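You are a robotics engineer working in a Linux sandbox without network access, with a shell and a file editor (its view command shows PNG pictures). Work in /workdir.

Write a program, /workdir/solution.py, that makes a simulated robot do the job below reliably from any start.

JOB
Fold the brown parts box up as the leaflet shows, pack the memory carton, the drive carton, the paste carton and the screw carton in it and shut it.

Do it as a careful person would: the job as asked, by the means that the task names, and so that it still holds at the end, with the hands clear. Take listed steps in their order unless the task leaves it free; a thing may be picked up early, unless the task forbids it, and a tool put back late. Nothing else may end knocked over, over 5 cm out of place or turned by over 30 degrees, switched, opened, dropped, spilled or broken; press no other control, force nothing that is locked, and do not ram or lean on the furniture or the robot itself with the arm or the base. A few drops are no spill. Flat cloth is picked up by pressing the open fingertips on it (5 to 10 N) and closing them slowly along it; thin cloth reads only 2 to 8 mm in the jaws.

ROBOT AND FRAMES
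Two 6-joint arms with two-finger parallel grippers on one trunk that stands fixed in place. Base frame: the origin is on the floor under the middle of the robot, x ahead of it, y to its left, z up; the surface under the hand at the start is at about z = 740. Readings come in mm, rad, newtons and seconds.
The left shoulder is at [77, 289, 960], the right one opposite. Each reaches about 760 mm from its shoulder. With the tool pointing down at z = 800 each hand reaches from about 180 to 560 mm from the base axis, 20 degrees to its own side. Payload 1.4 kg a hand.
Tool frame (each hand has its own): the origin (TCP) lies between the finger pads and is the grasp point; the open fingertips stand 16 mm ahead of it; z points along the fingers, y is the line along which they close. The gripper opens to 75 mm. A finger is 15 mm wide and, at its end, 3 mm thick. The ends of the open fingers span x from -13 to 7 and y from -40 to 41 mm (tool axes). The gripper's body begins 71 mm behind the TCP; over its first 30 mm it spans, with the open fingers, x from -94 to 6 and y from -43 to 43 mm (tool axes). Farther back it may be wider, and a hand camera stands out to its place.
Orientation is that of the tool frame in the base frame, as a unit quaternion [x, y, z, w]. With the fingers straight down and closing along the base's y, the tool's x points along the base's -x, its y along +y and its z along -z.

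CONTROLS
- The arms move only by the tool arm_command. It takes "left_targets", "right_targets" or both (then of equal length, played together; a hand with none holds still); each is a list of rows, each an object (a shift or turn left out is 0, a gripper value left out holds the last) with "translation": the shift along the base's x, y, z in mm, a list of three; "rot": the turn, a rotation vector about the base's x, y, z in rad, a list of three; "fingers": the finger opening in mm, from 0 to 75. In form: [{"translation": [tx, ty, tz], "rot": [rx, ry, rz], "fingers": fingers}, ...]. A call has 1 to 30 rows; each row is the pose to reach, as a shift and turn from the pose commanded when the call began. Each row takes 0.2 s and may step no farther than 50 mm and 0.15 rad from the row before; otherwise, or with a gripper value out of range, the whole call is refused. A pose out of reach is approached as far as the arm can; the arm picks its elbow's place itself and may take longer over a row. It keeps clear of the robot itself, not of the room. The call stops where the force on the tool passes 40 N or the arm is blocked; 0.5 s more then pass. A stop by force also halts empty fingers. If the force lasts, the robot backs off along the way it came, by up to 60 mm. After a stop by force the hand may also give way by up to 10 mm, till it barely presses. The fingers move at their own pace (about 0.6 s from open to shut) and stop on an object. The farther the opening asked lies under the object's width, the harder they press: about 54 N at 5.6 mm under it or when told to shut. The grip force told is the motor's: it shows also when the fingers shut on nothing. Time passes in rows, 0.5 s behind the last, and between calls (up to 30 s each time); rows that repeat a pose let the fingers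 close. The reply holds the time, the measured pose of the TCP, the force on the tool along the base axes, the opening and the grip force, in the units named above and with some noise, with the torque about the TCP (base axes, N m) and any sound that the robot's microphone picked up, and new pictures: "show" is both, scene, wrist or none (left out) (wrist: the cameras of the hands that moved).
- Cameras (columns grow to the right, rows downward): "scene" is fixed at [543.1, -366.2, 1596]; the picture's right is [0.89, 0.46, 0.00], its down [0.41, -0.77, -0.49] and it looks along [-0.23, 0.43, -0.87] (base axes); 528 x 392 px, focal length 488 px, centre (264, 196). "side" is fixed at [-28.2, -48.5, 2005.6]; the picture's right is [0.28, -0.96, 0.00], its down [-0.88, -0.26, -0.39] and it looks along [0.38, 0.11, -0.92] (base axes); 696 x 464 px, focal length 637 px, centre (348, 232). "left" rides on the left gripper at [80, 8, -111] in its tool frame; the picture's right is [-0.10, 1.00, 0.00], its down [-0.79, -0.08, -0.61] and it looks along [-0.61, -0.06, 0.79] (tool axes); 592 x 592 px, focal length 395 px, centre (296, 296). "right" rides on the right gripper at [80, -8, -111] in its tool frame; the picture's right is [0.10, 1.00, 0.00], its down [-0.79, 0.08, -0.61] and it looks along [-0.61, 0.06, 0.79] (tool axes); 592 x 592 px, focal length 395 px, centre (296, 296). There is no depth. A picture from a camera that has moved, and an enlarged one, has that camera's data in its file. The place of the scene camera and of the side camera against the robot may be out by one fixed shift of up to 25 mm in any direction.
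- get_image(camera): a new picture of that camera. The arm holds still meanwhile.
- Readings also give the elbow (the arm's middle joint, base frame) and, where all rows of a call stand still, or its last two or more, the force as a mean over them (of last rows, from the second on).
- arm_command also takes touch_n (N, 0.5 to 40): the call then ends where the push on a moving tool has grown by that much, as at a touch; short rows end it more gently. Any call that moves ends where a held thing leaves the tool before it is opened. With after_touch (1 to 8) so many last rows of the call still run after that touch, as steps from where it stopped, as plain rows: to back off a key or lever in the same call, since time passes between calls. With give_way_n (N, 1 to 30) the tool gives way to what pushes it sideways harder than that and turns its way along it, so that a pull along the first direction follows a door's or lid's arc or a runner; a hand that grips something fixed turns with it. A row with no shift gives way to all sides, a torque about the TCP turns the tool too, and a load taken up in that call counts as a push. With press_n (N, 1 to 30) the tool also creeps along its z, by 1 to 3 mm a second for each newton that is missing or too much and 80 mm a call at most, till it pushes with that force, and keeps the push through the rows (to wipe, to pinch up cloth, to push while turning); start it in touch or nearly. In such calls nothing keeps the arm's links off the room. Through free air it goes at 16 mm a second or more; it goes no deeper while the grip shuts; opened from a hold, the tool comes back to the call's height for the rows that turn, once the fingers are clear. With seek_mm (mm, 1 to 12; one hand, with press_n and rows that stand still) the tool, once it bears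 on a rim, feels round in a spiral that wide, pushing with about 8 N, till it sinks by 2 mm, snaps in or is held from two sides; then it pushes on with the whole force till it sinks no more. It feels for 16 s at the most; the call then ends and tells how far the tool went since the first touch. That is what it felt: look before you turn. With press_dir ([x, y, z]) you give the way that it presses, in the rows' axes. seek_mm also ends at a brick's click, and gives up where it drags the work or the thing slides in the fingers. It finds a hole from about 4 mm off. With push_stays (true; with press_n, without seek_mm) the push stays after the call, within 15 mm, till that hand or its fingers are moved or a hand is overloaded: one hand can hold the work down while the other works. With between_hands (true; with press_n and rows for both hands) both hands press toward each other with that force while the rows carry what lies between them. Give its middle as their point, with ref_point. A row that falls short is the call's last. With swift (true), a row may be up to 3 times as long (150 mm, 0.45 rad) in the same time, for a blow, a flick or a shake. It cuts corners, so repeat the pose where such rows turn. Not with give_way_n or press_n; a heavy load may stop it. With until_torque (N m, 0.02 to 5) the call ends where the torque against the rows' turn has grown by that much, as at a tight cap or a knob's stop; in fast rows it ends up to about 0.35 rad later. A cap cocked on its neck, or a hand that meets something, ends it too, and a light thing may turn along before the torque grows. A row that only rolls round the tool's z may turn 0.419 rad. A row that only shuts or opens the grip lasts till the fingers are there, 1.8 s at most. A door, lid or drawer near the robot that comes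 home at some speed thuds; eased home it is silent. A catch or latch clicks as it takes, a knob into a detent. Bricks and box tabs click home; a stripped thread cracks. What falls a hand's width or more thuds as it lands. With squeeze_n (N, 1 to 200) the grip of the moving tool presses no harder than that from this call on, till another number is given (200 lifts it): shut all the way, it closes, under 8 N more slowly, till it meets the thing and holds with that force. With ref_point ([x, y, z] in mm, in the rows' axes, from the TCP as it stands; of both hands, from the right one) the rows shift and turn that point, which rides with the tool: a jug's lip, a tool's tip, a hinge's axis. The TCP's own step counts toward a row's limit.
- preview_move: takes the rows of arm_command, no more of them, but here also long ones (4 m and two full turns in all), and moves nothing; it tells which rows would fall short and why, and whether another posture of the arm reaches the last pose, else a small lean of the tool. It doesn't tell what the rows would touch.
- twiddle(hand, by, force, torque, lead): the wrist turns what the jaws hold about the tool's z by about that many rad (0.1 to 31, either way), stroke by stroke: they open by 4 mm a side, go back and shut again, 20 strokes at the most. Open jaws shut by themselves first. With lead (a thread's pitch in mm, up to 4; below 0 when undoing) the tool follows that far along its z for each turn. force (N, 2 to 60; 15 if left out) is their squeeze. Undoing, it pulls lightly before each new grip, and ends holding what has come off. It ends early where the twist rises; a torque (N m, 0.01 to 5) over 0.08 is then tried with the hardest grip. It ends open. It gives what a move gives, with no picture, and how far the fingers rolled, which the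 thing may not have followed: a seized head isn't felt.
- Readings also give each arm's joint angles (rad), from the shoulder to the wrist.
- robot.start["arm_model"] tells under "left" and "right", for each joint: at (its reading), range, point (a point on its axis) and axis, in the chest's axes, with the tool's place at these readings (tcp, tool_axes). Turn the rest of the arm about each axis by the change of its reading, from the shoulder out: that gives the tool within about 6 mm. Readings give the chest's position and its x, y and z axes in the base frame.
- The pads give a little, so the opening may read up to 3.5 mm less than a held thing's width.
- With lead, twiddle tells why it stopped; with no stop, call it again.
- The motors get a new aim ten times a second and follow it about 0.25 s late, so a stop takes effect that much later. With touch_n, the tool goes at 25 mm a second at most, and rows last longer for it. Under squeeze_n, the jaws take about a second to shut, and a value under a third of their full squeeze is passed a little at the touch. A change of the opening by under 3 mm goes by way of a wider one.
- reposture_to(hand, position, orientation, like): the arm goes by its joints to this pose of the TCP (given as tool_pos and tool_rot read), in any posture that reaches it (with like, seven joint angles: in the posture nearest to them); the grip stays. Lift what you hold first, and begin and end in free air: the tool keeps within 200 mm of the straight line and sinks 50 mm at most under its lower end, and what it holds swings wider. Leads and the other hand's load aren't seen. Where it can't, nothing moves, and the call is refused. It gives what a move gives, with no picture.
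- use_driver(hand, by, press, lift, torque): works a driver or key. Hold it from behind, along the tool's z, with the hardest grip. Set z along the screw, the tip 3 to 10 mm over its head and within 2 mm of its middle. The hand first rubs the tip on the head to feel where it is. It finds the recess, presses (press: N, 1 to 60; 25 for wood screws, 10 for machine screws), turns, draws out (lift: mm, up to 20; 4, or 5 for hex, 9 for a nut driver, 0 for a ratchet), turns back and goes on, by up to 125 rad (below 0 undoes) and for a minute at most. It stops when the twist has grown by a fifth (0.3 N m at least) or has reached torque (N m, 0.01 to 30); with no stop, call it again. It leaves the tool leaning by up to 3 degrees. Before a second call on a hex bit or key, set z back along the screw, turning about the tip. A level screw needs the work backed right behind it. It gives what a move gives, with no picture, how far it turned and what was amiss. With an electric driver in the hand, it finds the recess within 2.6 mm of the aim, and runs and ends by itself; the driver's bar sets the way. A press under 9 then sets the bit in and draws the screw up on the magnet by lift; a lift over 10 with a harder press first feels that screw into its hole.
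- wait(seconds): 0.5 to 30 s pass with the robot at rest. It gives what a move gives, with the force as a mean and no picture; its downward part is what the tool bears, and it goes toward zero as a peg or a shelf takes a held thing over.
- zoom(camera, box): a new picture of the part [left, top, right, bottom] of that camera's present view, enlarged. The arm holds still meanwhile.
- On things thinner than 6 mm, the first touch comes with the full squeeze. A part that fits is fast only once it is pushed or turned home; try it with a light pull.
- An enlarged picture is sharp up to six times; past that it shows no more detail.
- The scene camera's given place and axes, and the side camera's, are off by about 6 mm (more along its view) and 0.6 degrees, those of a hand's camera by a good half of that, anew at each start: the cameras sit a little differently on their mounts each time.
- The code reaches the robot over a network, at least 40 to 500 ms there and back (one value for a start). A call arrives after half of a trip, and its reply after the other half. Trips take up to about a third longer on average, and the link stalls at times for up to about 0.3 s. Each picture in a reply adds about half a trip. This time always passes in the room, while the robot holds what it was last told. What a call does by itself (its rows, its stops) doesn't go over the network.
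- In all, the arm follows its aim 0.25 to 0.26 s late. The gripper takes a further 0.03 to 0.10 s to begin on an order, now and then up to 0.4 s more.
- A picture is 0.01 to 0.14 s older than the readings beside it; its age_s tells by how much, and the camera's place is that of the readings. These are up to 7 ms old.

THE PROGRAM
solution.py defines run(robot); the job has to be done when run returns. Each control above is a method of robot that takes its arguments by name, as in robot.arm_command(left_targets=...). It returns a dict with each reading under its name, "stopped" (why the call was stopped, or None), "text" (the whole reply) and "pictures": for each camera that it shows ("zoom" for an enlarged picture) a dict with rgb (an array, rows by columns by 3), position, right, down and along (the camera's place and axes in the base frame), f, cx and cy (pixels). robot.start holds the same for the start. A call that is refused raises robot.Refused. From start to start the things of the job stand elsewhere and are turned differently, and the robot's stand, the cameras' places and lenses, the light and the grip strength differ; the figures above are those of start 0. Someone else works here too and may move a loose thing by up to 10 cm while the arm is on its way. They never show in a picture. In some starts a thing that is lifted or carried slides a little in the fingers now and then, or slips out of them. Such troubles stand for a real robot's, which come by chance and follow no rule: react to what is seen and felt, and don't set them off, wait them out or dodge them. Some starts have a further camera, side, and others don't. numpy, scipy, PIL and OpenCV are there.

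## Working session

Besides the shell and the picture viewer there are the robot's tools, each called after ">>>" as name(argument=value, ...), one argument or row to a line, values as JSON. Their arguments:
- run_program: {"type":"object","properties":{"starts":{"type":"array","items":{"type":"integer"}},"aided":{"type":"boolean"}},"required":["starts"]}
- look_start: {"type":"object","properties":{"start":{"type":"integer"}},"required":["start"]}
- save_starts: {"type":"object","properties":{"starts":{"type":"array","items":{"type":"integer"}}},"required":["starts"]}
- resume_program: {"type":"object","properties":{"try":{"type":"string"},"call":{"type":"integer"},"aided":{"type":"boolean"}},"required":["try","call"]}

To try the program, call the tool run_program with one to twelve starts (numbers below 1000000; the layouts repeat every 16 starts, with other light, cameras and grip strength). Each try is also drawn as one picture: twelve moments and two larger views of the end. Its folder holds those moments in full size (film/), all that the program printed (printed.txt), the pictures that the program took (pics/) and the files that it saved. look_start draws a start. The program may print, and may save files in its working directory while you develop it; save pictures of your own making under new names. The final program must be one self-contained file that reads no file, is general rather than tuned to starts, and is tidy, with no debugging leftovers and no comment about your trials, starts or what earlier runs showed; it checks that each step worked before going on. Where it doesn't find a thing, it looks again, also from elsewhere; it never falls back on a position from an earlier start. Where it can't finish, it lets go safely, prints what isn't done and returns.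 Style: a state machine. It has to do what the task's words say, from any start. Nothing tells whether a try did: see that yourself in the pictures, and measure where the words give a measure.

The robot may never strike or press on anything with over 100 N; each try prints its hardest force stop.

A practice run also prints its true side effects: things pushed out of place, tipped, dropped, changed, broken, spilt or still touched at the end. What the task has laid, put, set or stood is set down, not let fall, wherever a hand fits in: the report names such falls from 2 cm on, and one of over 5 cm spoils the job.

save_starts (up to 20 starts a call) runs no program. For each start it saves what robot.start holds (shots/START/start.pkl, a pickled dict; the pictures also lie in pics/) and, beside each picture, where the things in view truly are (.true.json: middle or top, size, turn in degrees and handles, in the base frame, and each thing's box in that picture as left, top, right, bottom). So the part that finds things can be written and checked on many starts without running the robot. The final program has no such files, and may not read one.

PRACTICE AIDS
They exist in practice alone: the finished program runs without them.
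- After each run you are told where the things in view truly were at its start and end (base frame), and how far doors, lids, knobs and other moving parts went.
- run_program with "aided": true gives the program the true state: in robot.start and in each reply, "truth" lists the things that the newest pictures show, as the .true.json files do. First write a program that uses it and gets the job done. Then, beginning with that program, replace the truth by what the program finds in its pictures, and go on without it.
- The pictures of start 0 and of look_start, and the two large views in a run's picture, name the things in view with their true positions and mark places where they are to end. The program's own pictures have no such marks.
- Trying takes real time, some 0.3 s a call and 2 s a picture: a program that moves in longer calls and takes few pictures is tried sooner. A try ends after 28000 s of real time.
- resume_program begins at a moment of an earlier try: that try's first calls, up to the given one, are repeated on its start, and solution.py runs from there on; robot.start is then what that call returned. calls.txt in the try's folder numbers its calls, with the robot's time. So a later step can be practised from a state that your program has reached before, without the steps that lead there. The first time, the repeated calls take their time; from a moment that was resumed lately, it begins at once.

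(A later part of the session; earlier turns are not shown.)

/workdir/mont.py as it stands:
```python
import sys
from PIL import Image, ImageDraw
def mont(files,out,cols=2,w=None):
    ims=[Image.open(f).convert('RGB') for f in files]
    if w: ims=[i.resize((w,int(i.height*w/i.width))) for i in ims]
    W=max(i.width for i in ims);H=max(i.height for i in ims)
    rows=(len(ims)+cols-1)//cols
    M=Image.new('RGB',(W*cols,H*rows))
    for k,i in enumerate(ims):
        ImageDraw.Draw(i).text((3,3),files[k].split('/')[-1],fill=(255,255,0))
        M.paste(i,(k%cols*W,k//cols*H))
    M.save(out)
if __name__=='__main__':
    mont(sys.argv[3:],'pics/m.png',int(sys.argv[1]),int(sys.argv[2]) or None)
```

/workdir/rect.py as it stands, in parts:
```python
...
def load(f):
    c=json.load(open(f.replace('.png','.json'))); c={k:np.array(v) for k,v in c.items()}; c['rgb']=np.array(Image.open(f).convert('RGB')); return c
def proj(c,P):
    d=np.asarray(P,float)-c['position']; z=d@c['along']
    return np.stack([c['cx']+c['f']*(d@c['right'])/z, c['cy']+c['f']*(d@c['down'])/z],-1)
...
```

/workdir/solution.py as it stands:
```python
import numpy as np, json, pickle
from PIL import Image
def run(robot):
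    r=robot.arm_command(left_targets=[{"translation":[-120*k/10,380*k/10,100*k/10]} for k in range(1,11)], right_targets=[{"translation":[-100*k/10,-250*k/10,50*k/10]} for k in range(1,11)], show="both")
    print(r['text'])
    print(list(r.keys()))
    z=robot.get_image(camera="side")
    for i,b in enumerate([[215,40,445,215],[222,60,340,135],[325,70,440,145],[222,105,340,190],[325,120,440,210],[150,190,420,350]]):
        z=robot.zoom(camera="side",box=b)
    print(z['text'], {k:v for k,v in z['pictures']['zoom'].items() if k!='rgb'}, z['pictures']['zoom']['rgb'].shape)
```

View /workdir/pics/o.png

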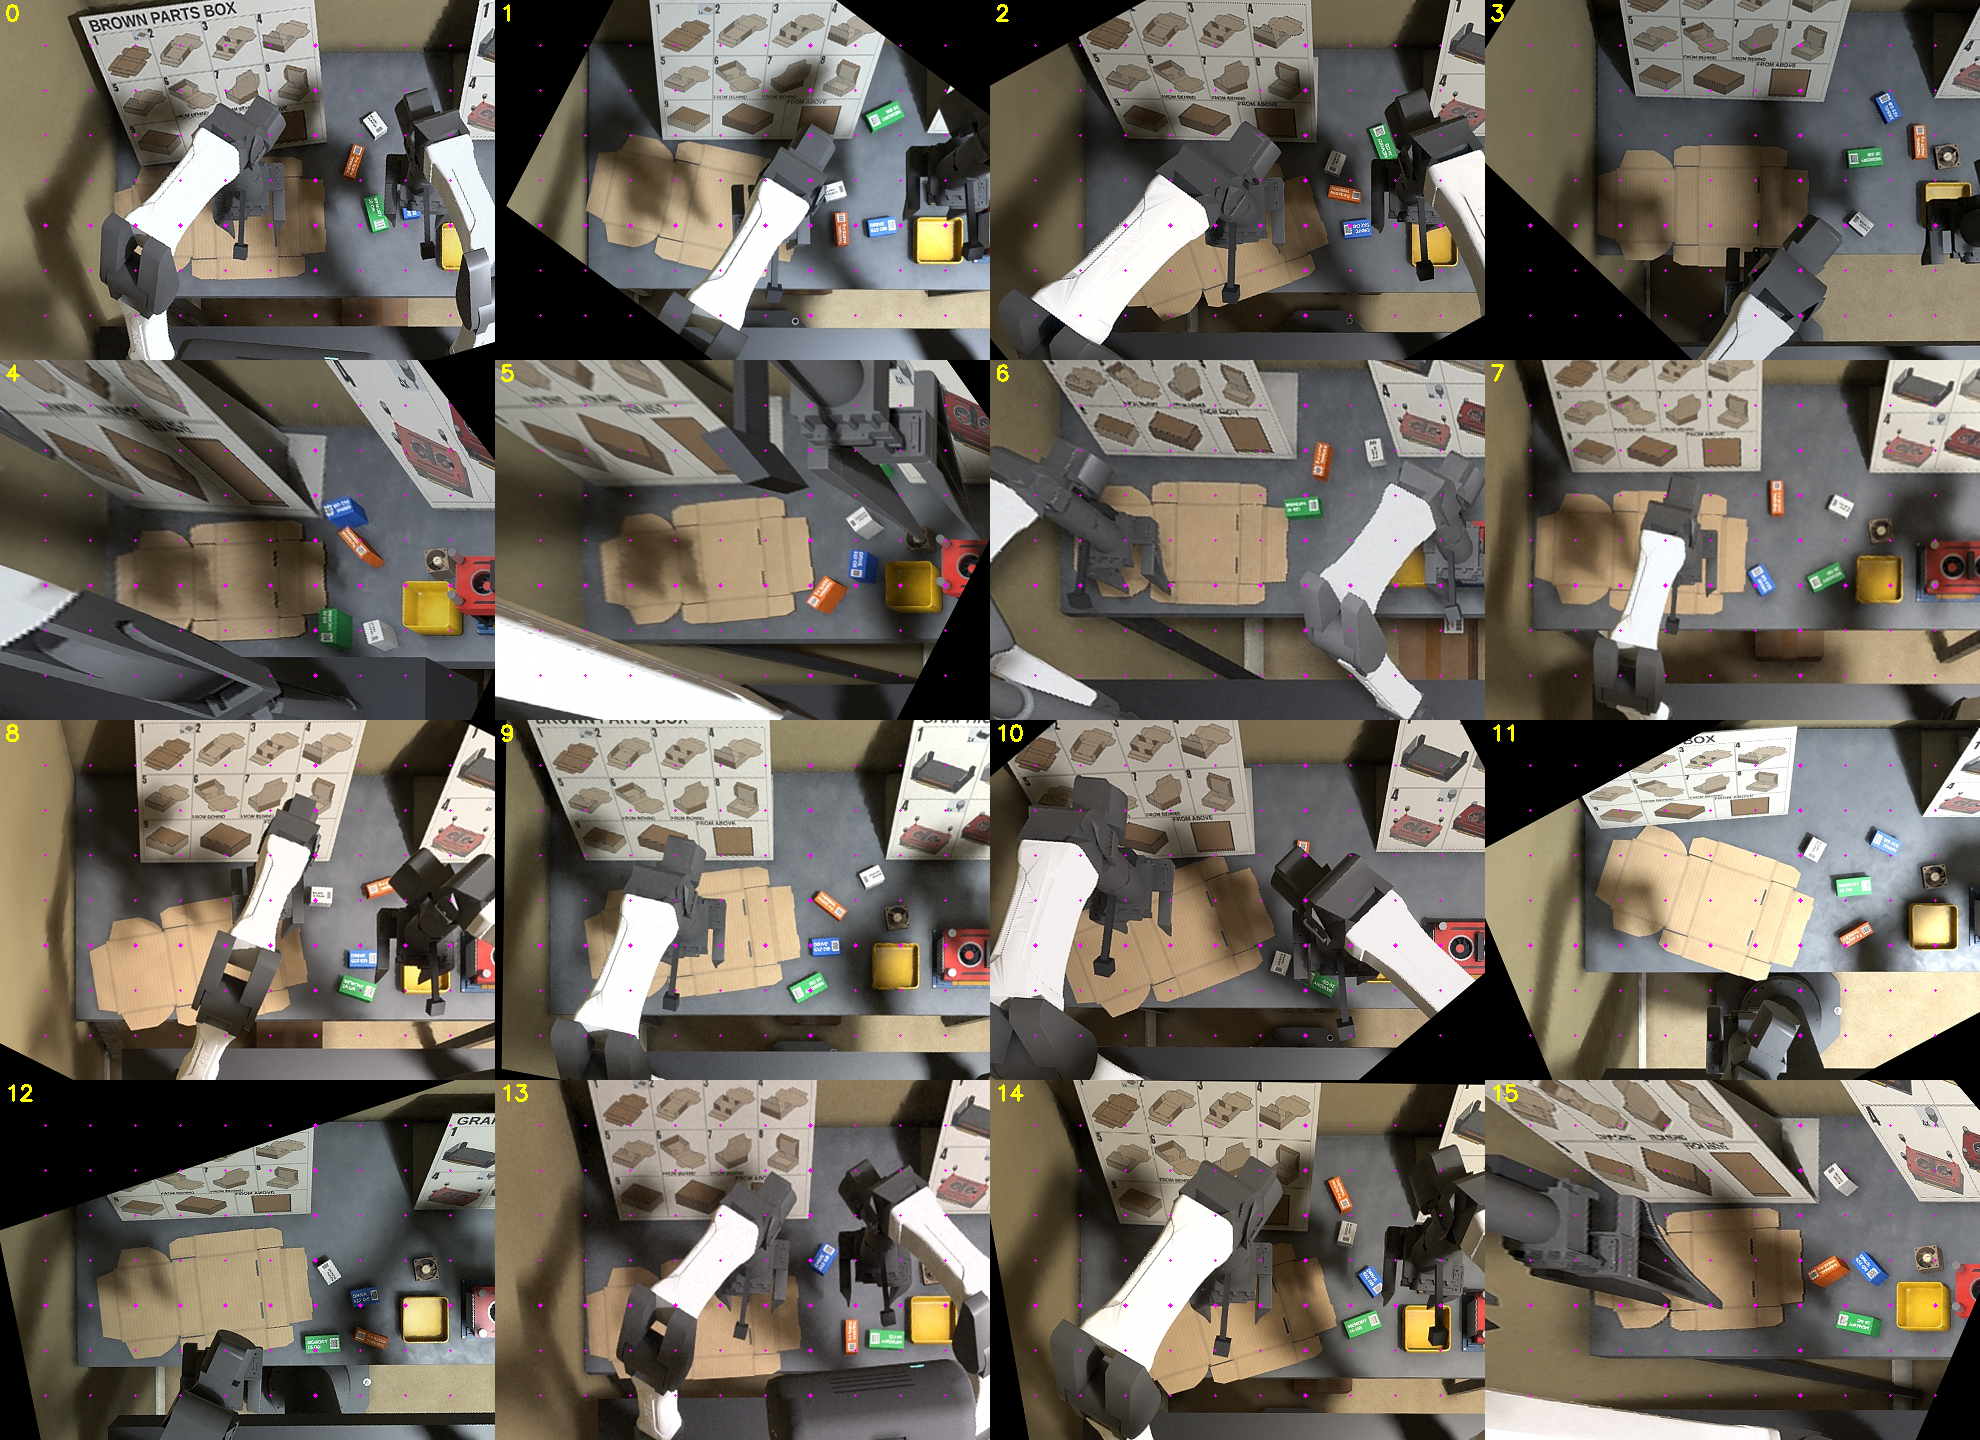

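```bash
mkdir -p /workdir/src; cd /workdir
cat > src/base.py <<'EOF'
import numpy as np, cv2, pickle
from scipy.spatial.transform import Rotation as Rot
from scipy.optimize import least_squares
np.set_printoptions(precision=1, suppress=True, linewidth=200)
A=lambda *a: np.array(a,float)
rad=np.radians
def unit(v):
    v=np.asarray(v,float); return v/np.linalg.norm(v)
def rv(v): return Rot.from_rotvec(v).as_matrix()
def lg(R): return Rot.from_matrix(R).as_rotvec()
def Rz(d): return rv([0,0,rad(d)])
def Ry(d): return rv([0,rad(d),0])
def Rx(d): return rv([rad(d),0,0])
DOWN=np.diag([-1.,1,-1])
def frame(z,y):
    z=unit(z); y=np.asarray(y,float); y=unit(y-z*(y@z)); return np.c_[np.cross(y,z),y,z]
class Bot:
    def __init__(s,robot):
        s.r=robot; s.last=robot.start; s.log=[]
        s.cmd={h:s.pose(h) for h in('left','right')}
    def pose(s,h): return np.array(s.last[h+'_tool_pos']),Rot.from_quat(s.last[h+'_tool_rot']).as_matrix()
    def go(s,step=25,astep=0.12,hold=0,verbose=False,show='none',**kw):
        way={h:kw.pop(h) for h in('left','right') if h in kw}
        way={h:(w if isinstance(w,list) else [w]) for h,w in way.items()}
        n=max(map(len,way.values())); rows={h:[] for h in way}; cur={h:s.cmd[h] for h in way}
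        for i in range(n):
            T={}
            for h in way:
                w=way[h][min(i,len(way[h])-1)]
                T[h]=(cur[h][0] if w[0] is None else np.array(w[0],float),cur[h][1] if w[1] is None else w[1],w[2] if len(w)>2 else None)
            m=int(max(1,*[np.ceil(max(np.linalg.norm(T[h][0]-cur[h][0])/step,np.linalg.norm(lg(T[h][1]@cur[h][1].T))/astep)) for h in way]))
            for h in way:
                d=lg(T[h][1]@cur[h][1].T)
                for k in range(1,m+1): rows[h].append((cur[h][0]+(T[h][0]-cur[h][0])*k/m,rv(d*k/m)@cur[h][1],T[h][2]))
                cur[h]=T[h][:2]
        for h in way: rows[h]+=[rows[h][-1]]*hold
        N=len(rows[h])
        for a in range(0,N,30):
            args=dict(kw)
            for h in way:
                args[h+'_targets']=[dict(translation=list(p-s.cmd[h][0]),rot=list(lg(R@s.cmd[h][1].T)),**({} if f is None else {'fingers':f})) for p,R,f in rows[h][a:a+30]]
            if a+30>=N: args['show']=show
            s.last=r=s.r.arm_command(**args)
            for h in way:
                s.cmd[h]=s.pose(h) if r['stopped'] else rows[h][a:a+30][-1][:2]
            s.log.append(({k:v for k,v in r.items() if k!='pictures'},dict(s.cmd)))
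            for h in way:
                p,R=s.pose(h); print(r['clock'],h[0],'p',p,'err',p-s.cmd[h][0],np.degrees(lg(R@s.cmd[h][1].T)),'F',r[h+'_force'],'g',r[h+'_grip_width'])
            for l in r['text'].split('\n'):
                if verbose or not l.startswith(('clock','left_','right_','chest','left joints','right joints','hardest','stops so')): print('   !',l)
            if r['stopped']: break
        return r
    def angles(s,r):
        print('   T',{t['name'][16:]:t['now'] for t in r.get('truth',[]) if 'now' in t},[(t['centre'],t['yaw'],t['tilt']) for t in r.get('truth',[]) if t['name']=='brown parts box'])
    def zoom(s,cam,P,size):
        c=s.cams[cam]; d=np.asarray(P,float)-c['position']; z=d@c['along']
        x=c['cx']+c['f']*(d@c['right'])/z; y=c['cy']+c['f']*(d@c['down'])/z; w=size*c['f']/z/2; hh=w*c['cy']/c['cx']
        r=s.r.zoom(camera=cam,box=[max(0,int(x-w)),max(0,int(y-hh)),int(min(2*c['cx'],x+w)),int(min(2*c['cy'],y+hh))]); s.angles(r); return r
EOF
cat > src/e1.py <<'EOF'
def run(robot):
    b=Bot(robot); b.cams=robot.start['pictures']
    P=A(430,60,900)
    for yaw,f in((-65,75),(25,75),(25,0),(-65,0)):
        b.go(left=(P,Rz(yaw)@DOWN,f),right=(A(300,-330,950),DOWN),hold=2)
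        b.zoom('side',P+[0,0,70],400)
    for d in ([5,0,0],[10,0,0],[5,0,0],[0,0,0],[0,5,0],[0,10,0],[0,5,0],[0,0,0],[0,0,5],[0,0,10],[0,0,5],[0,0,0]):
        b.go(left=(P+d,None))
    b.go(left=(A(430,160,800),DOWN))
    b.go(left=(A(430,160,730),DOWN),touch_n=5,verbose=True,show='wrist')
    b.zoom('side',A(430,160,760),200)
    p=b.cmd['left'][0]
    for d in (0,-3,-6,-9,-12,-6,0,5,10):
        b.go(left=(p+[0,0,d],None),hold=1)
EOF
cat src/base.py src/e1.py > solution.py; python3 -c "
import pickle
for i in range(16):
    c=pickle.load(open(f'shots/{i}/start.pkl','rb'))['pictures']['side']; print(i,c['position'],c['f'],c['along'])"
```

```text
0 [ -28.2  -48.5 2005.6] 637.4 [ 0.375   0.1083 -0.9207]
1 [ 176.5  237.4 1735.3] 637.4 [ 0.2373 -0.1772 -0.9552]
2 [ 195.6  -75.3 1685.5] 495.7 [ 0.242   0.1326 -0.9612]
3 [ 302.6  186.  1738. ] 470.1 [ 0.1982 -0.1885 -0.9619]
4 [ -97.5 -930.2 1162.3] 637.4 [ 0.403   0.8803 -0.2504]
5 [  49.2 -816.5 1214.7] 637.4 [ 0.4326  0.8386 -0.3309]
6 [-290.5 -793.8 2189.4] 637.4 [ 0.438   0.4669 -0.7682]
7 [   9.2  118.1 2176.4] 637.4 [ 0.2958 -0.048  -0.954 ]
8 [ -57.5  339.8 2003.4] 637.4 [ 0.3411 -0.1706 -0.9244]
9 [ 134.7   52.8 1816. ] 560.4 [ 0.2699 -0.0499 -0.9616]
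10 [ 188.5   14.9 1656.6] 459.1 [ 0.2275  0.1931 -0.9544]
11 [ 691.7  152.4 1852.1] 637.4 [-0.1562 -0.0834 -0.9842]
12 [ 567.5   63.4 1820.2] 581.7 [-0.1859 -0.0613 -0.9807]
13 [ -99.8   99.1 2028.3] 637.4 [ 0.3901  0.0032 -0.9208]
14 [ 114.9   62.7 1664.6] 553.0 [ 0.2997 -0.0039 -0.954 ]
15 [  87.  -855.  1359.1] 637.4 [ 0.3502  0.8095 -0.4712]
```

>>> run_program(
  starts=[4],
  aided=true,
)

```text
start 4: the program ran to its end; ended at 41 s after 32 calls; force stops 0; side effects: none; picture: runs/004_start4/film.png
truly, at the start (base frame, mm): brown parts box middle [432.0, 163.0, 741.0], turned 3.0 degrees; memory carton middle [314.0, -54.0, 749.0], turned 180.0 degrees; brown parts box inside top [432.0, 165.0, 743.0], turned 3.0 degrees; drive carton middle [576.0, -72.0, 749.0], turned 109.0 degrees; paste carton middle [497.0, -112.0, 750.0], turned -138.0 degrees; screw carton middle [299.0, -158.0, 750.0], turned -164.0 degrees; yellow tray middle [355.0, -280.0, 752.0], turned -90.0 degrees; brown parts box left front ear middle [326.0, 60.0, 741.0], turned to -0.0 degrees (shut 90.0, open 0.0); brown parts box left side middle [321.0, 158.0, 741.0], turned to 0.0 degrees (shut 90.0, open 0.0); brown parts box inner wall middle [439.0, 12.0, 741.0], turned to -0.0 degrees (shut 90.0, open 0.0); cracked fan middle [465.0, -285.0, 747.0], turned -82.0 degrees; brown parts box wall top middle [438.0, 39.0, 741.0], turned to -0.0 degrees (shut 90.0, open 0.0); thumb screw middle [333.0, -390.0, 789.0], turned -90.0 degrees; brown parts box left back ear middle [317.0, 253.0, 741.0], turned to 0.0 degrees (shut 90.0, open 0.0); brown parts box front wall middle [437.0, 67.0, 741.0], turned to -0.0 degrees (shut 90.0, open 0.0); thumb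 screw middle [417.0, -390.0, 789.0], turned -90.0 degrees
truly, at the end (base frame, mm): brown parts box middle [432.0, 163.0, 741.0], turned 3.0 degrees; memory carton middle [314.0, -54.0, 749.0], turned 180.0 degrees; brown parts box inside top [432.0, 165.0, 743.0], turned 3.0 degrees; drive carton middle [576.0, -72.0, 749.0], turned 109.0 degrees; paste carton middle [497.0, -112.0, 750.0], turned -138.0 degrees; screw carton middle [299.0, -158.0, 750.0], turned -164.0 degrees; brown parts box front wall middle [437.0, 67.0, 742.0], turned to 0.0 degrees (shut 90.0, open 0.0); brown parts box back wall middle [428.0, 259.0, 742.0], turned to 0.0 degrees (shut 90.0, open 0.0); brown parts box left side middle [321.0, 158.0, 742.0], turned to 0.0 degrees (shut 90.0, open 0.0); brown parts box right side middle [543.0, 168.0, 742.0], turned to 0.0 degrees (shut 90.0, open 0.0); brown parts box wall top middle [438.0, 39.0, 742.0], turned to -0.0 degrees (shut 90.0, open 0.0); brown parts box left front ear middle [326.0, 60.0, 742.0], turned to 0.0 degrees (shut 90.0, open 0.0); brown parts box right front ear middle [547.0, 71.0, 742.0], turned to 0.0 degrees (shut 90.0, open 0.0); brown parts box inner wall middle [439.0, 12.0, 742.0], turned to -0.0 degrees (shut 90.0, open 0.0); brown parts box left back ear middle [317.0, 253.0, 742.0], turned to 0.0 degrees (shut 90.0, open 0.0); brown parts box right back ear middle [538.0, 264.0, 742.0], turned to 0.0 degrees (shut 90.0, open 0.0)
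truly, parts that move: brown parts box left front ear turns from 90 (shut) to 0 (open) degrees: -0 at the start, -0 to -0 on the way, 0 at the end; brown parts box left side turns from 90 (shut) to 0 (open) degrees: 0 at the start, 0 to 0 on the way, 0 at the end; brown parts box inner wall turns from 90 (shut) to 0 (open) degrees: -0 at the start, -0 to -0 on the way, -0 at the end; brown parts box wall top turns from 90 (shut) to 0 (open) degrees: -0 at the start, -0 to -0 on the way, -0 at the end; brown parts box left back ear turns from 90 (shut) to 0 (open) degrees: 0 at the start, 0 to 0 on the way, 0 at the end; brown parts box front wall turns from 90 (shut) to 0 (open) degrees: -0 at the start, -0 to -0 on the way, 0 at the end; brown parts box right front ear turns from 90 (shut) to 0 (open) degrees: -0 at the start, -0 to -0 on the way, 0 at the end; brown parts box right side turns from 90 (shut) to 0 (open) degrees: 0 at the start, 0 to 0 on the way, 0 at the end
 ] err [ 2.  -0.1  0. ] [-0.  -0.3 -0.3] F [-4.9, 3.9, -1.1] g 0.0
24.0 l p [430.9  60.1 905.8] err [0.9 0.1 0.8] [ 0.1 -0.1 -0.3] F [2.0, -0.7, 1.9] g 0.0
25.0 l p [430.4  60.9 900.3] err [0.4 0.9 0.3] [ 0.1  0.1 -0.3] F [5.3, -3.3, 0.9] g 0.0
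27.7 l p [431.  159.9 801.3] err [ 1.  -0.1  1.3] [ 0.2  0.1 -0.5] F [1.4, -0.7, 0.1] g 0.0
30.5 l p [430.7 161.2 759.2] err [0. 0. 0.] [0. 0. 0.] F [-1.5, 0.2, 1.2] g 0.0
   ! clock: 30.5
   ! left_tool_pos: [430.7, 161.2, 759.2]
   ! left_tool_rot: [0.003, 1.0, 0.002, -0.001]
   ! left_force: [-1.5, 0.2, 1.2]
   ! left_moment: [0.02, -0.09, -0.03]
   ! left_grip_width: 0.0
   ! left_grip_force: 36.7
   ! left_joint angles: [0.325, 0.873, 0.0, 1.482, 0.791, 1.573, 0.319]
   ! left_elbow: [271.1, 229.0, 1130.0]
   ! right_tool_pos: [300.2, -330.1, 949.1]
   ! right_tool_rot: [0.001, 1.0, 0.002, -0.003]
   ! right_force: [0.2, -1.0, 0.6]
   ! right_moment: [0.01, 0.0, 0.02]
   ! right_grip_width: 75.0
   ! right_grip_force: 0.0
   ! right_joint angles: [-0.108, 0.065, 0.0, 1.883, 1.199, 1.567, -0.106]
   ! right_elbow: [97.0, -304.0, 1223.0]
   ! left joints allow a turn about the tool's z of: [2.443, -1.745]
   ! chest position: [-0.2, -0.1, 960.0]
   ! chest axes: [[1.0, 0.0, 0.0], [0.0, 1.0, 0.0], [0.0, 0.0, 1.0]]
   ! stopped in row 3 (left hand): the force on the tool changed by as much as was asked; the commanded pose now lies on the row's line, as far along as the tool got
   T {'front wall': 0.0, 'back wall': 0.0, 'left side': 0.0, 'right side': 0.0, 'wall top': -0.0, 'left front ear': 0.0, 'inner wall': -0.0, 'right front ear': 0.0, 'left back ear': 0.0, 'right back ear': 0.0} [([432.0, 163.0, 741.0], 3.0, 0)]
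32.0 l p [430.7 161.2 759.2] err [0. 0. 0.] [0. 0. 0.] F [-1.4, 0.6, 0.8] g 0.0
33.1 l p [430.6 161.  758.7] err [-0.1 -0.2  2.5] [0.  0.1 0. ] F [-1.3, 0.6, 5.2] g 0.0
34.2 l p [430.5 161.  758.5] err [-0.2 -0.2  5.3] [0.  0.1 0. ] F [-1.4, 1.3, 7.2] g 0.0
35.4 l p [429.8 160.5 757.9] err [-0.9 -0.7  7.7] [ 0.   0.3 -0.1] F [2.1, -0.8, 11.8] g 0.0
36.5 l p [429.6 160.1 757.5] err [-1.1 -1.1 10.3] [ 0.1  0.3 -0.1] F [1.5, 0.2, 17.3] g 0.0
37.6 l p [429.9 160.1 758.3] err [-0.8 -1.1  5.1] [ 0.   0.3 -0.1] F [3.6, -1.1, 9.0] g 0.0
38.8 l p [430.4 160.  759.4] err [-0.3 -1.2  0.2] [ 0.   0.2 -0.1] F [1.5, -0.5, 0.7] g 0.0
39.9 l p [430.9 159.7 762.3] err [ 0.2 -1.5 -1.9] [ 0.   0.2 -0.1] F [1.3, -0.6, -1.6] g 0.0
41.0 l p [431.3 159.5 767. ] err [ 0.6 -1.7 -2.2] [ 0.   0.1 -0.1] F [3.0, -0.6, -2.0] g 0.0
```

```bash
cd /workdir; grep -v '   T' runs/004*/printed.txt | head -18; python3 mont.py 2 0 runs/004*/pics/00[1-8]_zoom.png; ls runs/004*/pics
```

```text
3.1 l p [428.5  61.1 898.9] err [-1.5  1.1 -1.1] [ 0.  -0.2  0.3] F [-3.2, 2.2, -0.1] g 75.0
3.1 r p [ 300.2 -330.2  949. ] err [ 0.2 -0.2 -1. ] [ 0.2  0.3 -0.1] F [0.2, 0.2, 0.1] g 75.0
7.3 l p [429.6  60.8 897.6] err [-0.4  0.8 -2.4] [ 0.3  0.5 -0.5] F [-2.6, 0.9, -1.9] g 75.0
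7.3 r p [ 300.3 -330.1  949. ] err [ 0.3 -0.1 -1. ] [ 0.3  0.3 -0.1] F [0.1, -0.7, -0.5] g 75.0
9.4 l p [430.9  60.5 899.9] err [ 0.9  0.5 -0.1] [ 0.1  0.1 -0. ] F [-0.8, -0.2, 0.9] g 0.0
9.4 r p [ 300.3 -330.1  949. ] err [ 0.3 -0.1 -1. ] [ 0.3  0.3 -0.1] F [-0.4, 0.0, -0.2] g 75.0
13.6 l p [430.1  60.  898. ] err [ 0.1  0.  -2. ] [0.2 0.  0.4] F [5.0, -4.3, -0.3] g 0.0
13.6 r p [ 300.3 -330.1  949. ] err [ 0.3 -0.1 -1. ] [ 0.3  0.3 -0.1] F [0.6, -0.4, -0.8] g 75.0
14.9 l p [435.   59.1 900. ] err [ 0.  -0.9  0. ] [-0.1 -0.2  0.3] F [-8.6, 4.9, -2.1] g 0.0
15.8 l p [439.6  58.7 899.8] err [-0.4 -1.3 -0.2] [-0.1 -0.2  0.3] F [-6.6, 5.1, -3.5] g 0.0
16.7 l p [435.3  60.5 898.6] err [ 0.3  0.5 -1.4] [0.1 0.2 0.1] F [9.1, -7.0, 1.9] g 0.0
17.6 l p [429.7  61.  898.6] err [-0.3  1.  -1.4] [ 0.1  0.2 -0.3] F [7.7, -5.9, 0.9] g 0.0
18.5 l p [429.3  64.  898.3] err [-0.7 -1.  -1.7] [0.3 0.2 0.1] F [6.3, -5.1, 1.4] g 0.0
19.5 l p [429.9  69.9 897.9] err [-0.1 -0.1 -2.1] [0.3 0.2 0.3] F [-3.0, 2.3, -2.7] g 0.0
20.4 l p [431.2  64.2 901.4] err [ 1.2 -0.8  1.4] [-0.  -0.3 -0.1] F [-6.3, 5.7, -1.7] g 0.0
21.3 l p [431.3  60.4 901. ] err [1.3 0.4 1. ] [-0.2 -0.3 -0.3] F [-5.5, 4.3, -1.6] g 0.0
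22.2 l p [431.6  60.2 904.5] err [ 1.6  0.2 -0.5] [-0.1 -0.1 -0.3] F [-4.7, 4.1, -2.3] g 0.0
23.1 l p [432.   59.9 910. ] err [ 2.  -0.1  0. ] [-0.  -0.3 -0.3] F [-4.9, 3.9, -1.1] g 0.0
000_left.json
000_left.png
000_right.json
000_right.png
000_scene.json
000_scene.png
000_side.json
000_side.png
002_zoom.json
002_zoom.png
005_zoom.json
005_zoom.png
007_zoom.json
007_zoom.png
010_zoom.json
010_zoom.png
026_left.json
026_left.png
028_zoom.json
028_zoom.png
```

View /workdir/pics/m.png

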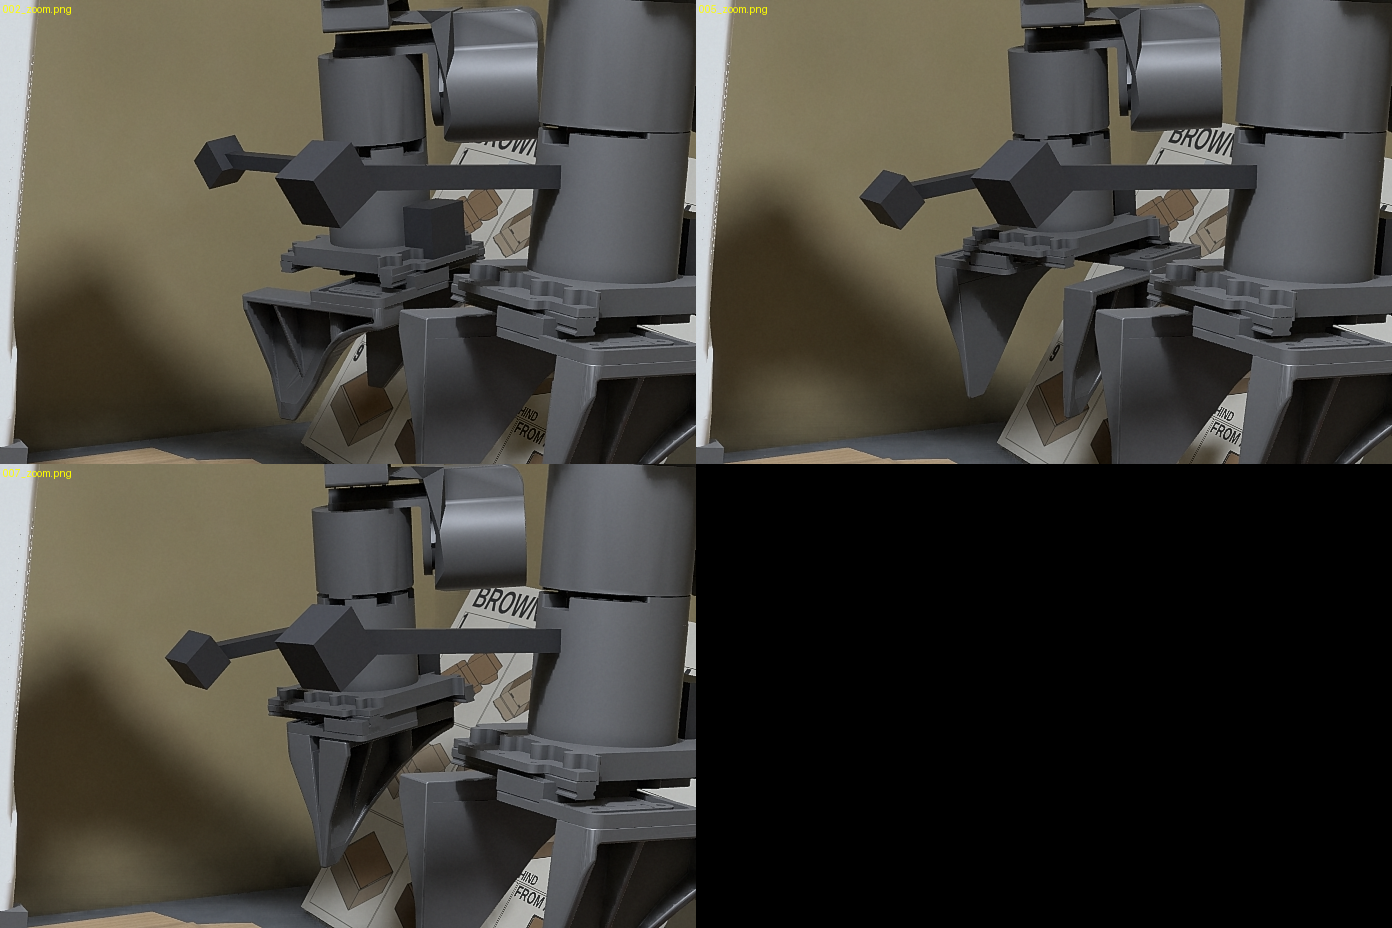

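```bash
cd /workdir; cat > src/e1.py <<'EOF'
def run(robot):
    b=Bot(robot); b.cams=robot.start['pictures']
    P=A(330,-330,930)
    v=unit(P+[0,0,40]-b.cams['side']['position'])
    z=unit(A(0,0,-1)+v*v[2])
    R1=frame(z,v); R2=R1@Rz(-90)
    out=[]
    for R,f in((R1,75),(R1,0),(R2,0),(R2,75)):
        b.go(right=(P,R,f),hold=3)
        r=b.zoom('side',P+R@[-20,0,-60],300)
        out.append((b.pose('right'),r['pictures']['zoom']))
    # views of the blank from the left hand
    V=[]
    for p,R in ((A(430,160,900),DOWN),(A(430,160,820),DOWN),(A(480,160,780),DOWN),(A(430,100,850),Rz(-60)@DOWN),(A(430,200,850),Rz(60)@DOWN),(A(450,160,850),Ry(30)@DOWN),(A(520,160,830),Ry(-25)@DOWN),(A(450,120,830),Rx(-30)@DOWN),(A(450,220,830),Rx(30)@DOWN),(A(430,160,900),DOWN)):
        r=b.go(left=(p,R,75 if len(V)<9 else 0),hold=3,show='wrist'); V.append(r)
    pickle.dump((out,V),open('g.pkl','wb'))
    print('\n'*1500)
EOF
cat src/base.py src/e1.py > solution.py
```

```text
(no output)
```

>>> run_program(
  starts=[4],
)

```text
start 4: the program ran to its end; ended at 42 s after 18 calls; force stops 0; side effects: none; picture: runs/005_start4/film.png
truly, at the start (base frame, mm): brown parts box middle [432.0, 163.0, 741.0], turned 3.0 degrees; memory carton middle [314.0, -54.0, 749.0], turned 180.0 degrees; brown parts box inside top [432.0, 165.0, 743.0], turned 3.0 degrees; drive carton middle [576.0, -72.0, 749.0], turned 109.0 degrees; paste carton middle [497.0, -112.0, 750.0], turned -138.0 degrees; screw carton middle [299.0, -158.0, 750.0], turned -164.0 degrees; yellow tray middle [355.0, -280.0, 752.0], turned -90.0 degrees; brown parts box left front ear middle [326.0, 60.0, 741.0], turned to -0.0 degrees (shut 90.0, open 0.0); brown parts box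 left side middle [321.0, 158.0, 741.0], turned to 0.0 degrees (shut 90.0, open 0.0); brown parts box inner wall middle [439.0, 12.0, 741.0], turned to -0.0 degrees (shut 90.0, open 0.0); cracked fan middle [465.0, -285.0, 747.0], turned -82.0 degrees; brown parts box wall top middle [438.0, 39.0, 741.0], turned to -0.0 degrees (shut 90.0, open 0.0); thumb screw middle [333.0, -390.0, 789.0], turned -90.0 degrees; brown parts box left back ear middle [317.0, 253.0, 741.0], turned to 0.0 degrees (shut 90.0, open 0.0); brown parts box front wall middle [437.0, 67.0, 741.0], turned to -0.0 degrees (shut 90.0, open 0.0); thumb screw middle [417.0, -390.0, 789.0], turned -90.0 degrees
truly, at the end (base frame, mm): brown parts box middle [432.0, 163.0, 741.0], turned 3.0 degrees; memory carton middle [314.0, -54.0, 749.0], turned 180.0 degrees; brown parts box inside top [432.0, 165.0, 743.0], turned 3.0 degrees; drive carton middle [576.0, -72.0, 749.0], turned 109.0 degrees; paste carton middle [497.0, -112.0, 750.0], turned -138.0 degrees; screw carton middle [299.0, -158.0, 750.0], turned -164.0 degrees; thumb screw middle [333.0, -390.0, 789.0], turned -90.0 degrees; thumb screw middle [417.0, -390.0, 789.0], turned -90.0 degrees; brown parts box back wall middle [428.0, 259.0, 741.0], turned to -0.0 degrees (shut 90.0, open 0.0); brown parts box left side middle [321.0, 158.0, 741.0], turned to 0.0 degrees (shut 90.0, open 0.0); brown parts box front wall middle [437.0, 67.0, 741.0], turned to -0.0 degrees (shut 90.0, open 0.0); black fan middle [375.0, -434.0, 775.0], turned -90.0 degrees; yellow tray middle [355.0, -280.0, 752.0], turned -90.0 degrees; brown parts box right side middle [543.0, 168.0, 741.0], turned to 0.0 degrees (shut 90.0, open 0.0); red shroud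 middle [375.0, -470.0, 787.0], turned -90.0 degrees; brown parts box left back ear middle [317.0, 253.0, 741.0], turned to 0.0 degrees (shut 90.0, open 0.0)
truly, parts that move: brown parts box left front ear turns from 90 (shut) to 0 (open) degrees: -0 at the start, -0 to -0 on the way, -0 at the end; brown parts box left side turns from 90 (shut) to 0 (open) degrees: 0 at the start, 0 to 0 on the way, 0 at the end; brown parts box inner wall turns from 90 (shut) to 0 (open) degrees: -0 at the start, -0 to -0 on the way, -0 at the end; brown parts box wall top turns from 90 (shut) to 0 (open) degrees: -0 at the start, -0 to -0 on the way, -0 at the end; brown parts box left back ear turns from 90 (shut) to 0 (open) degrees: 0 at the start, 0 to 0 on the way, 0 at the end; brown parts box front wall turns from 90 (shut) to 0 (open) degrees: -0 at the start, -0 to -0 on the way, -0 at the end; brown parts box back wall turns from 90 (shut) to 0 (open) degrees: -0 at the start, -0 to -0 on the way, -0 at the end; brown parts box right side turns from 90 (shut) to 0 (open) degrees: 0 at the start, 0 to 0 on the way, 0 at the end
 [429.8 159.2 822.2] err [-0.2 -0.8  2.2] [ 0.5 -0.2  0.3] F [-1.0, 0.7, 1.3] g 75.0
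20.1 l p [479.9 159.5 781.3] err [-0.1 -0.5  1.3] [ 0.5 -0.3  0.3] F [-6.3, 0.8, 0.7] g 75.0
23.3 l p [430.4  99.1 849. ] err [ 0.4 -0.9 -1. ] [-0.1 -0.1  0.2] F [0.2, -0.2, -1.1] g 75.0
28.4 l p [429.5 200.2 849.6] err [-0.5  0.2 -0.4] [ 0.1  0.1 -0.3] F [5.4, -1.2, -1.3] g 75.0
30.6 l p [441.3 176.6 851.5] err [-8.7 16.6  1.5] [  6.6 -11.2  23.4] F [-0.5, 0.3, 1.5] g 75.0
   ! left hand out of reach, approached as far as the arm can: row 7 (row 7: joint 4 at its end (1 is at the shoulder); short by 4.0 mm and 0.105 rad)
33.6 l p [509.9 173.8 828.6] err [-10.1  13.8  -1.4] [-15.6 -10.5  18.5] F [4.2, -0.9, -1.9] g 75.0
36.3 l p [442.7 135.7 829. ] err [-7.3 15.7 -1. ] [-6.   1.3 25.5] F [-1.8, -1.2, 1.3] g 75.0
39.5 l p [441.2 236.2 830. ] err [-8.8 16.2  0. ] [ -6.5 -21.   14.1] F [-2.7, 1.2, -0.6] g 75.0
41.9 l p [421.5 176.1 898.1] err [-8.5 16.1 -1.9] [ -6.1 -10.9  22.6] F [3.6, -2.2, 0.3] g 0.0
```

```bash
cd /workdir; ls runs/005*; grep . runs/005*/printed.txt | grep '!' ; python3 - <<'EOF'
from rect import *
import pickle,glob
out,V=pickle.load(open(glob.glob('runs/005*/g.pkl')[0],'rb'))
ims=[];s=3.2
for k,((p,R),c) in enumerate(out):
    a=np.arange(-130,110,1/s); z=np.arange(-170,40,1/s); Aa,Z=np.meshgrid(a,z)
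    L=np.stack([Aa,0*Aa+(-38 if k==0 else 0),Z],-1) if k<2 else np.stack([0*Aa,Aa,Z],-1)
    q=proj(c,p+L@R.T).astype(np.float32)
    o=cv2.remap(c['rgb'],q[...,0],q[...,1],cv2.INTER_CUBIC); o=(255*(o/255.)**0.7).astype(np.uint8)
    for u in range(-120,110,20):
        cv2.putText(o,str(u),(int((u+130)*s)-10,12),0,0.35,(255,255,0))
        for v in range(-160,40,20):
            cv2.circle(o,(int((u+130)*s),int((v+170)*s)),1,(255,0,0),-1); cv2.putText(o,str(v),(0,int((v+170)*s)),0,0.35,(255,255,0))
    ims.append(o)
Image.fromarray(np.vstack([np.hstack(ims[:2]),np.hstack(ims[2:])])).save('pics/o.png')
EOF
```

```text
calls.txt
film
film.png
g.pkl
pics
printed.txt
solution.py
   ! left hand out of reach, approached as far as the arm can: row 7 (row 7: joint 4 at its end (1 is at the shoulder); short by 4.0 mm and 0.105 rad)
```

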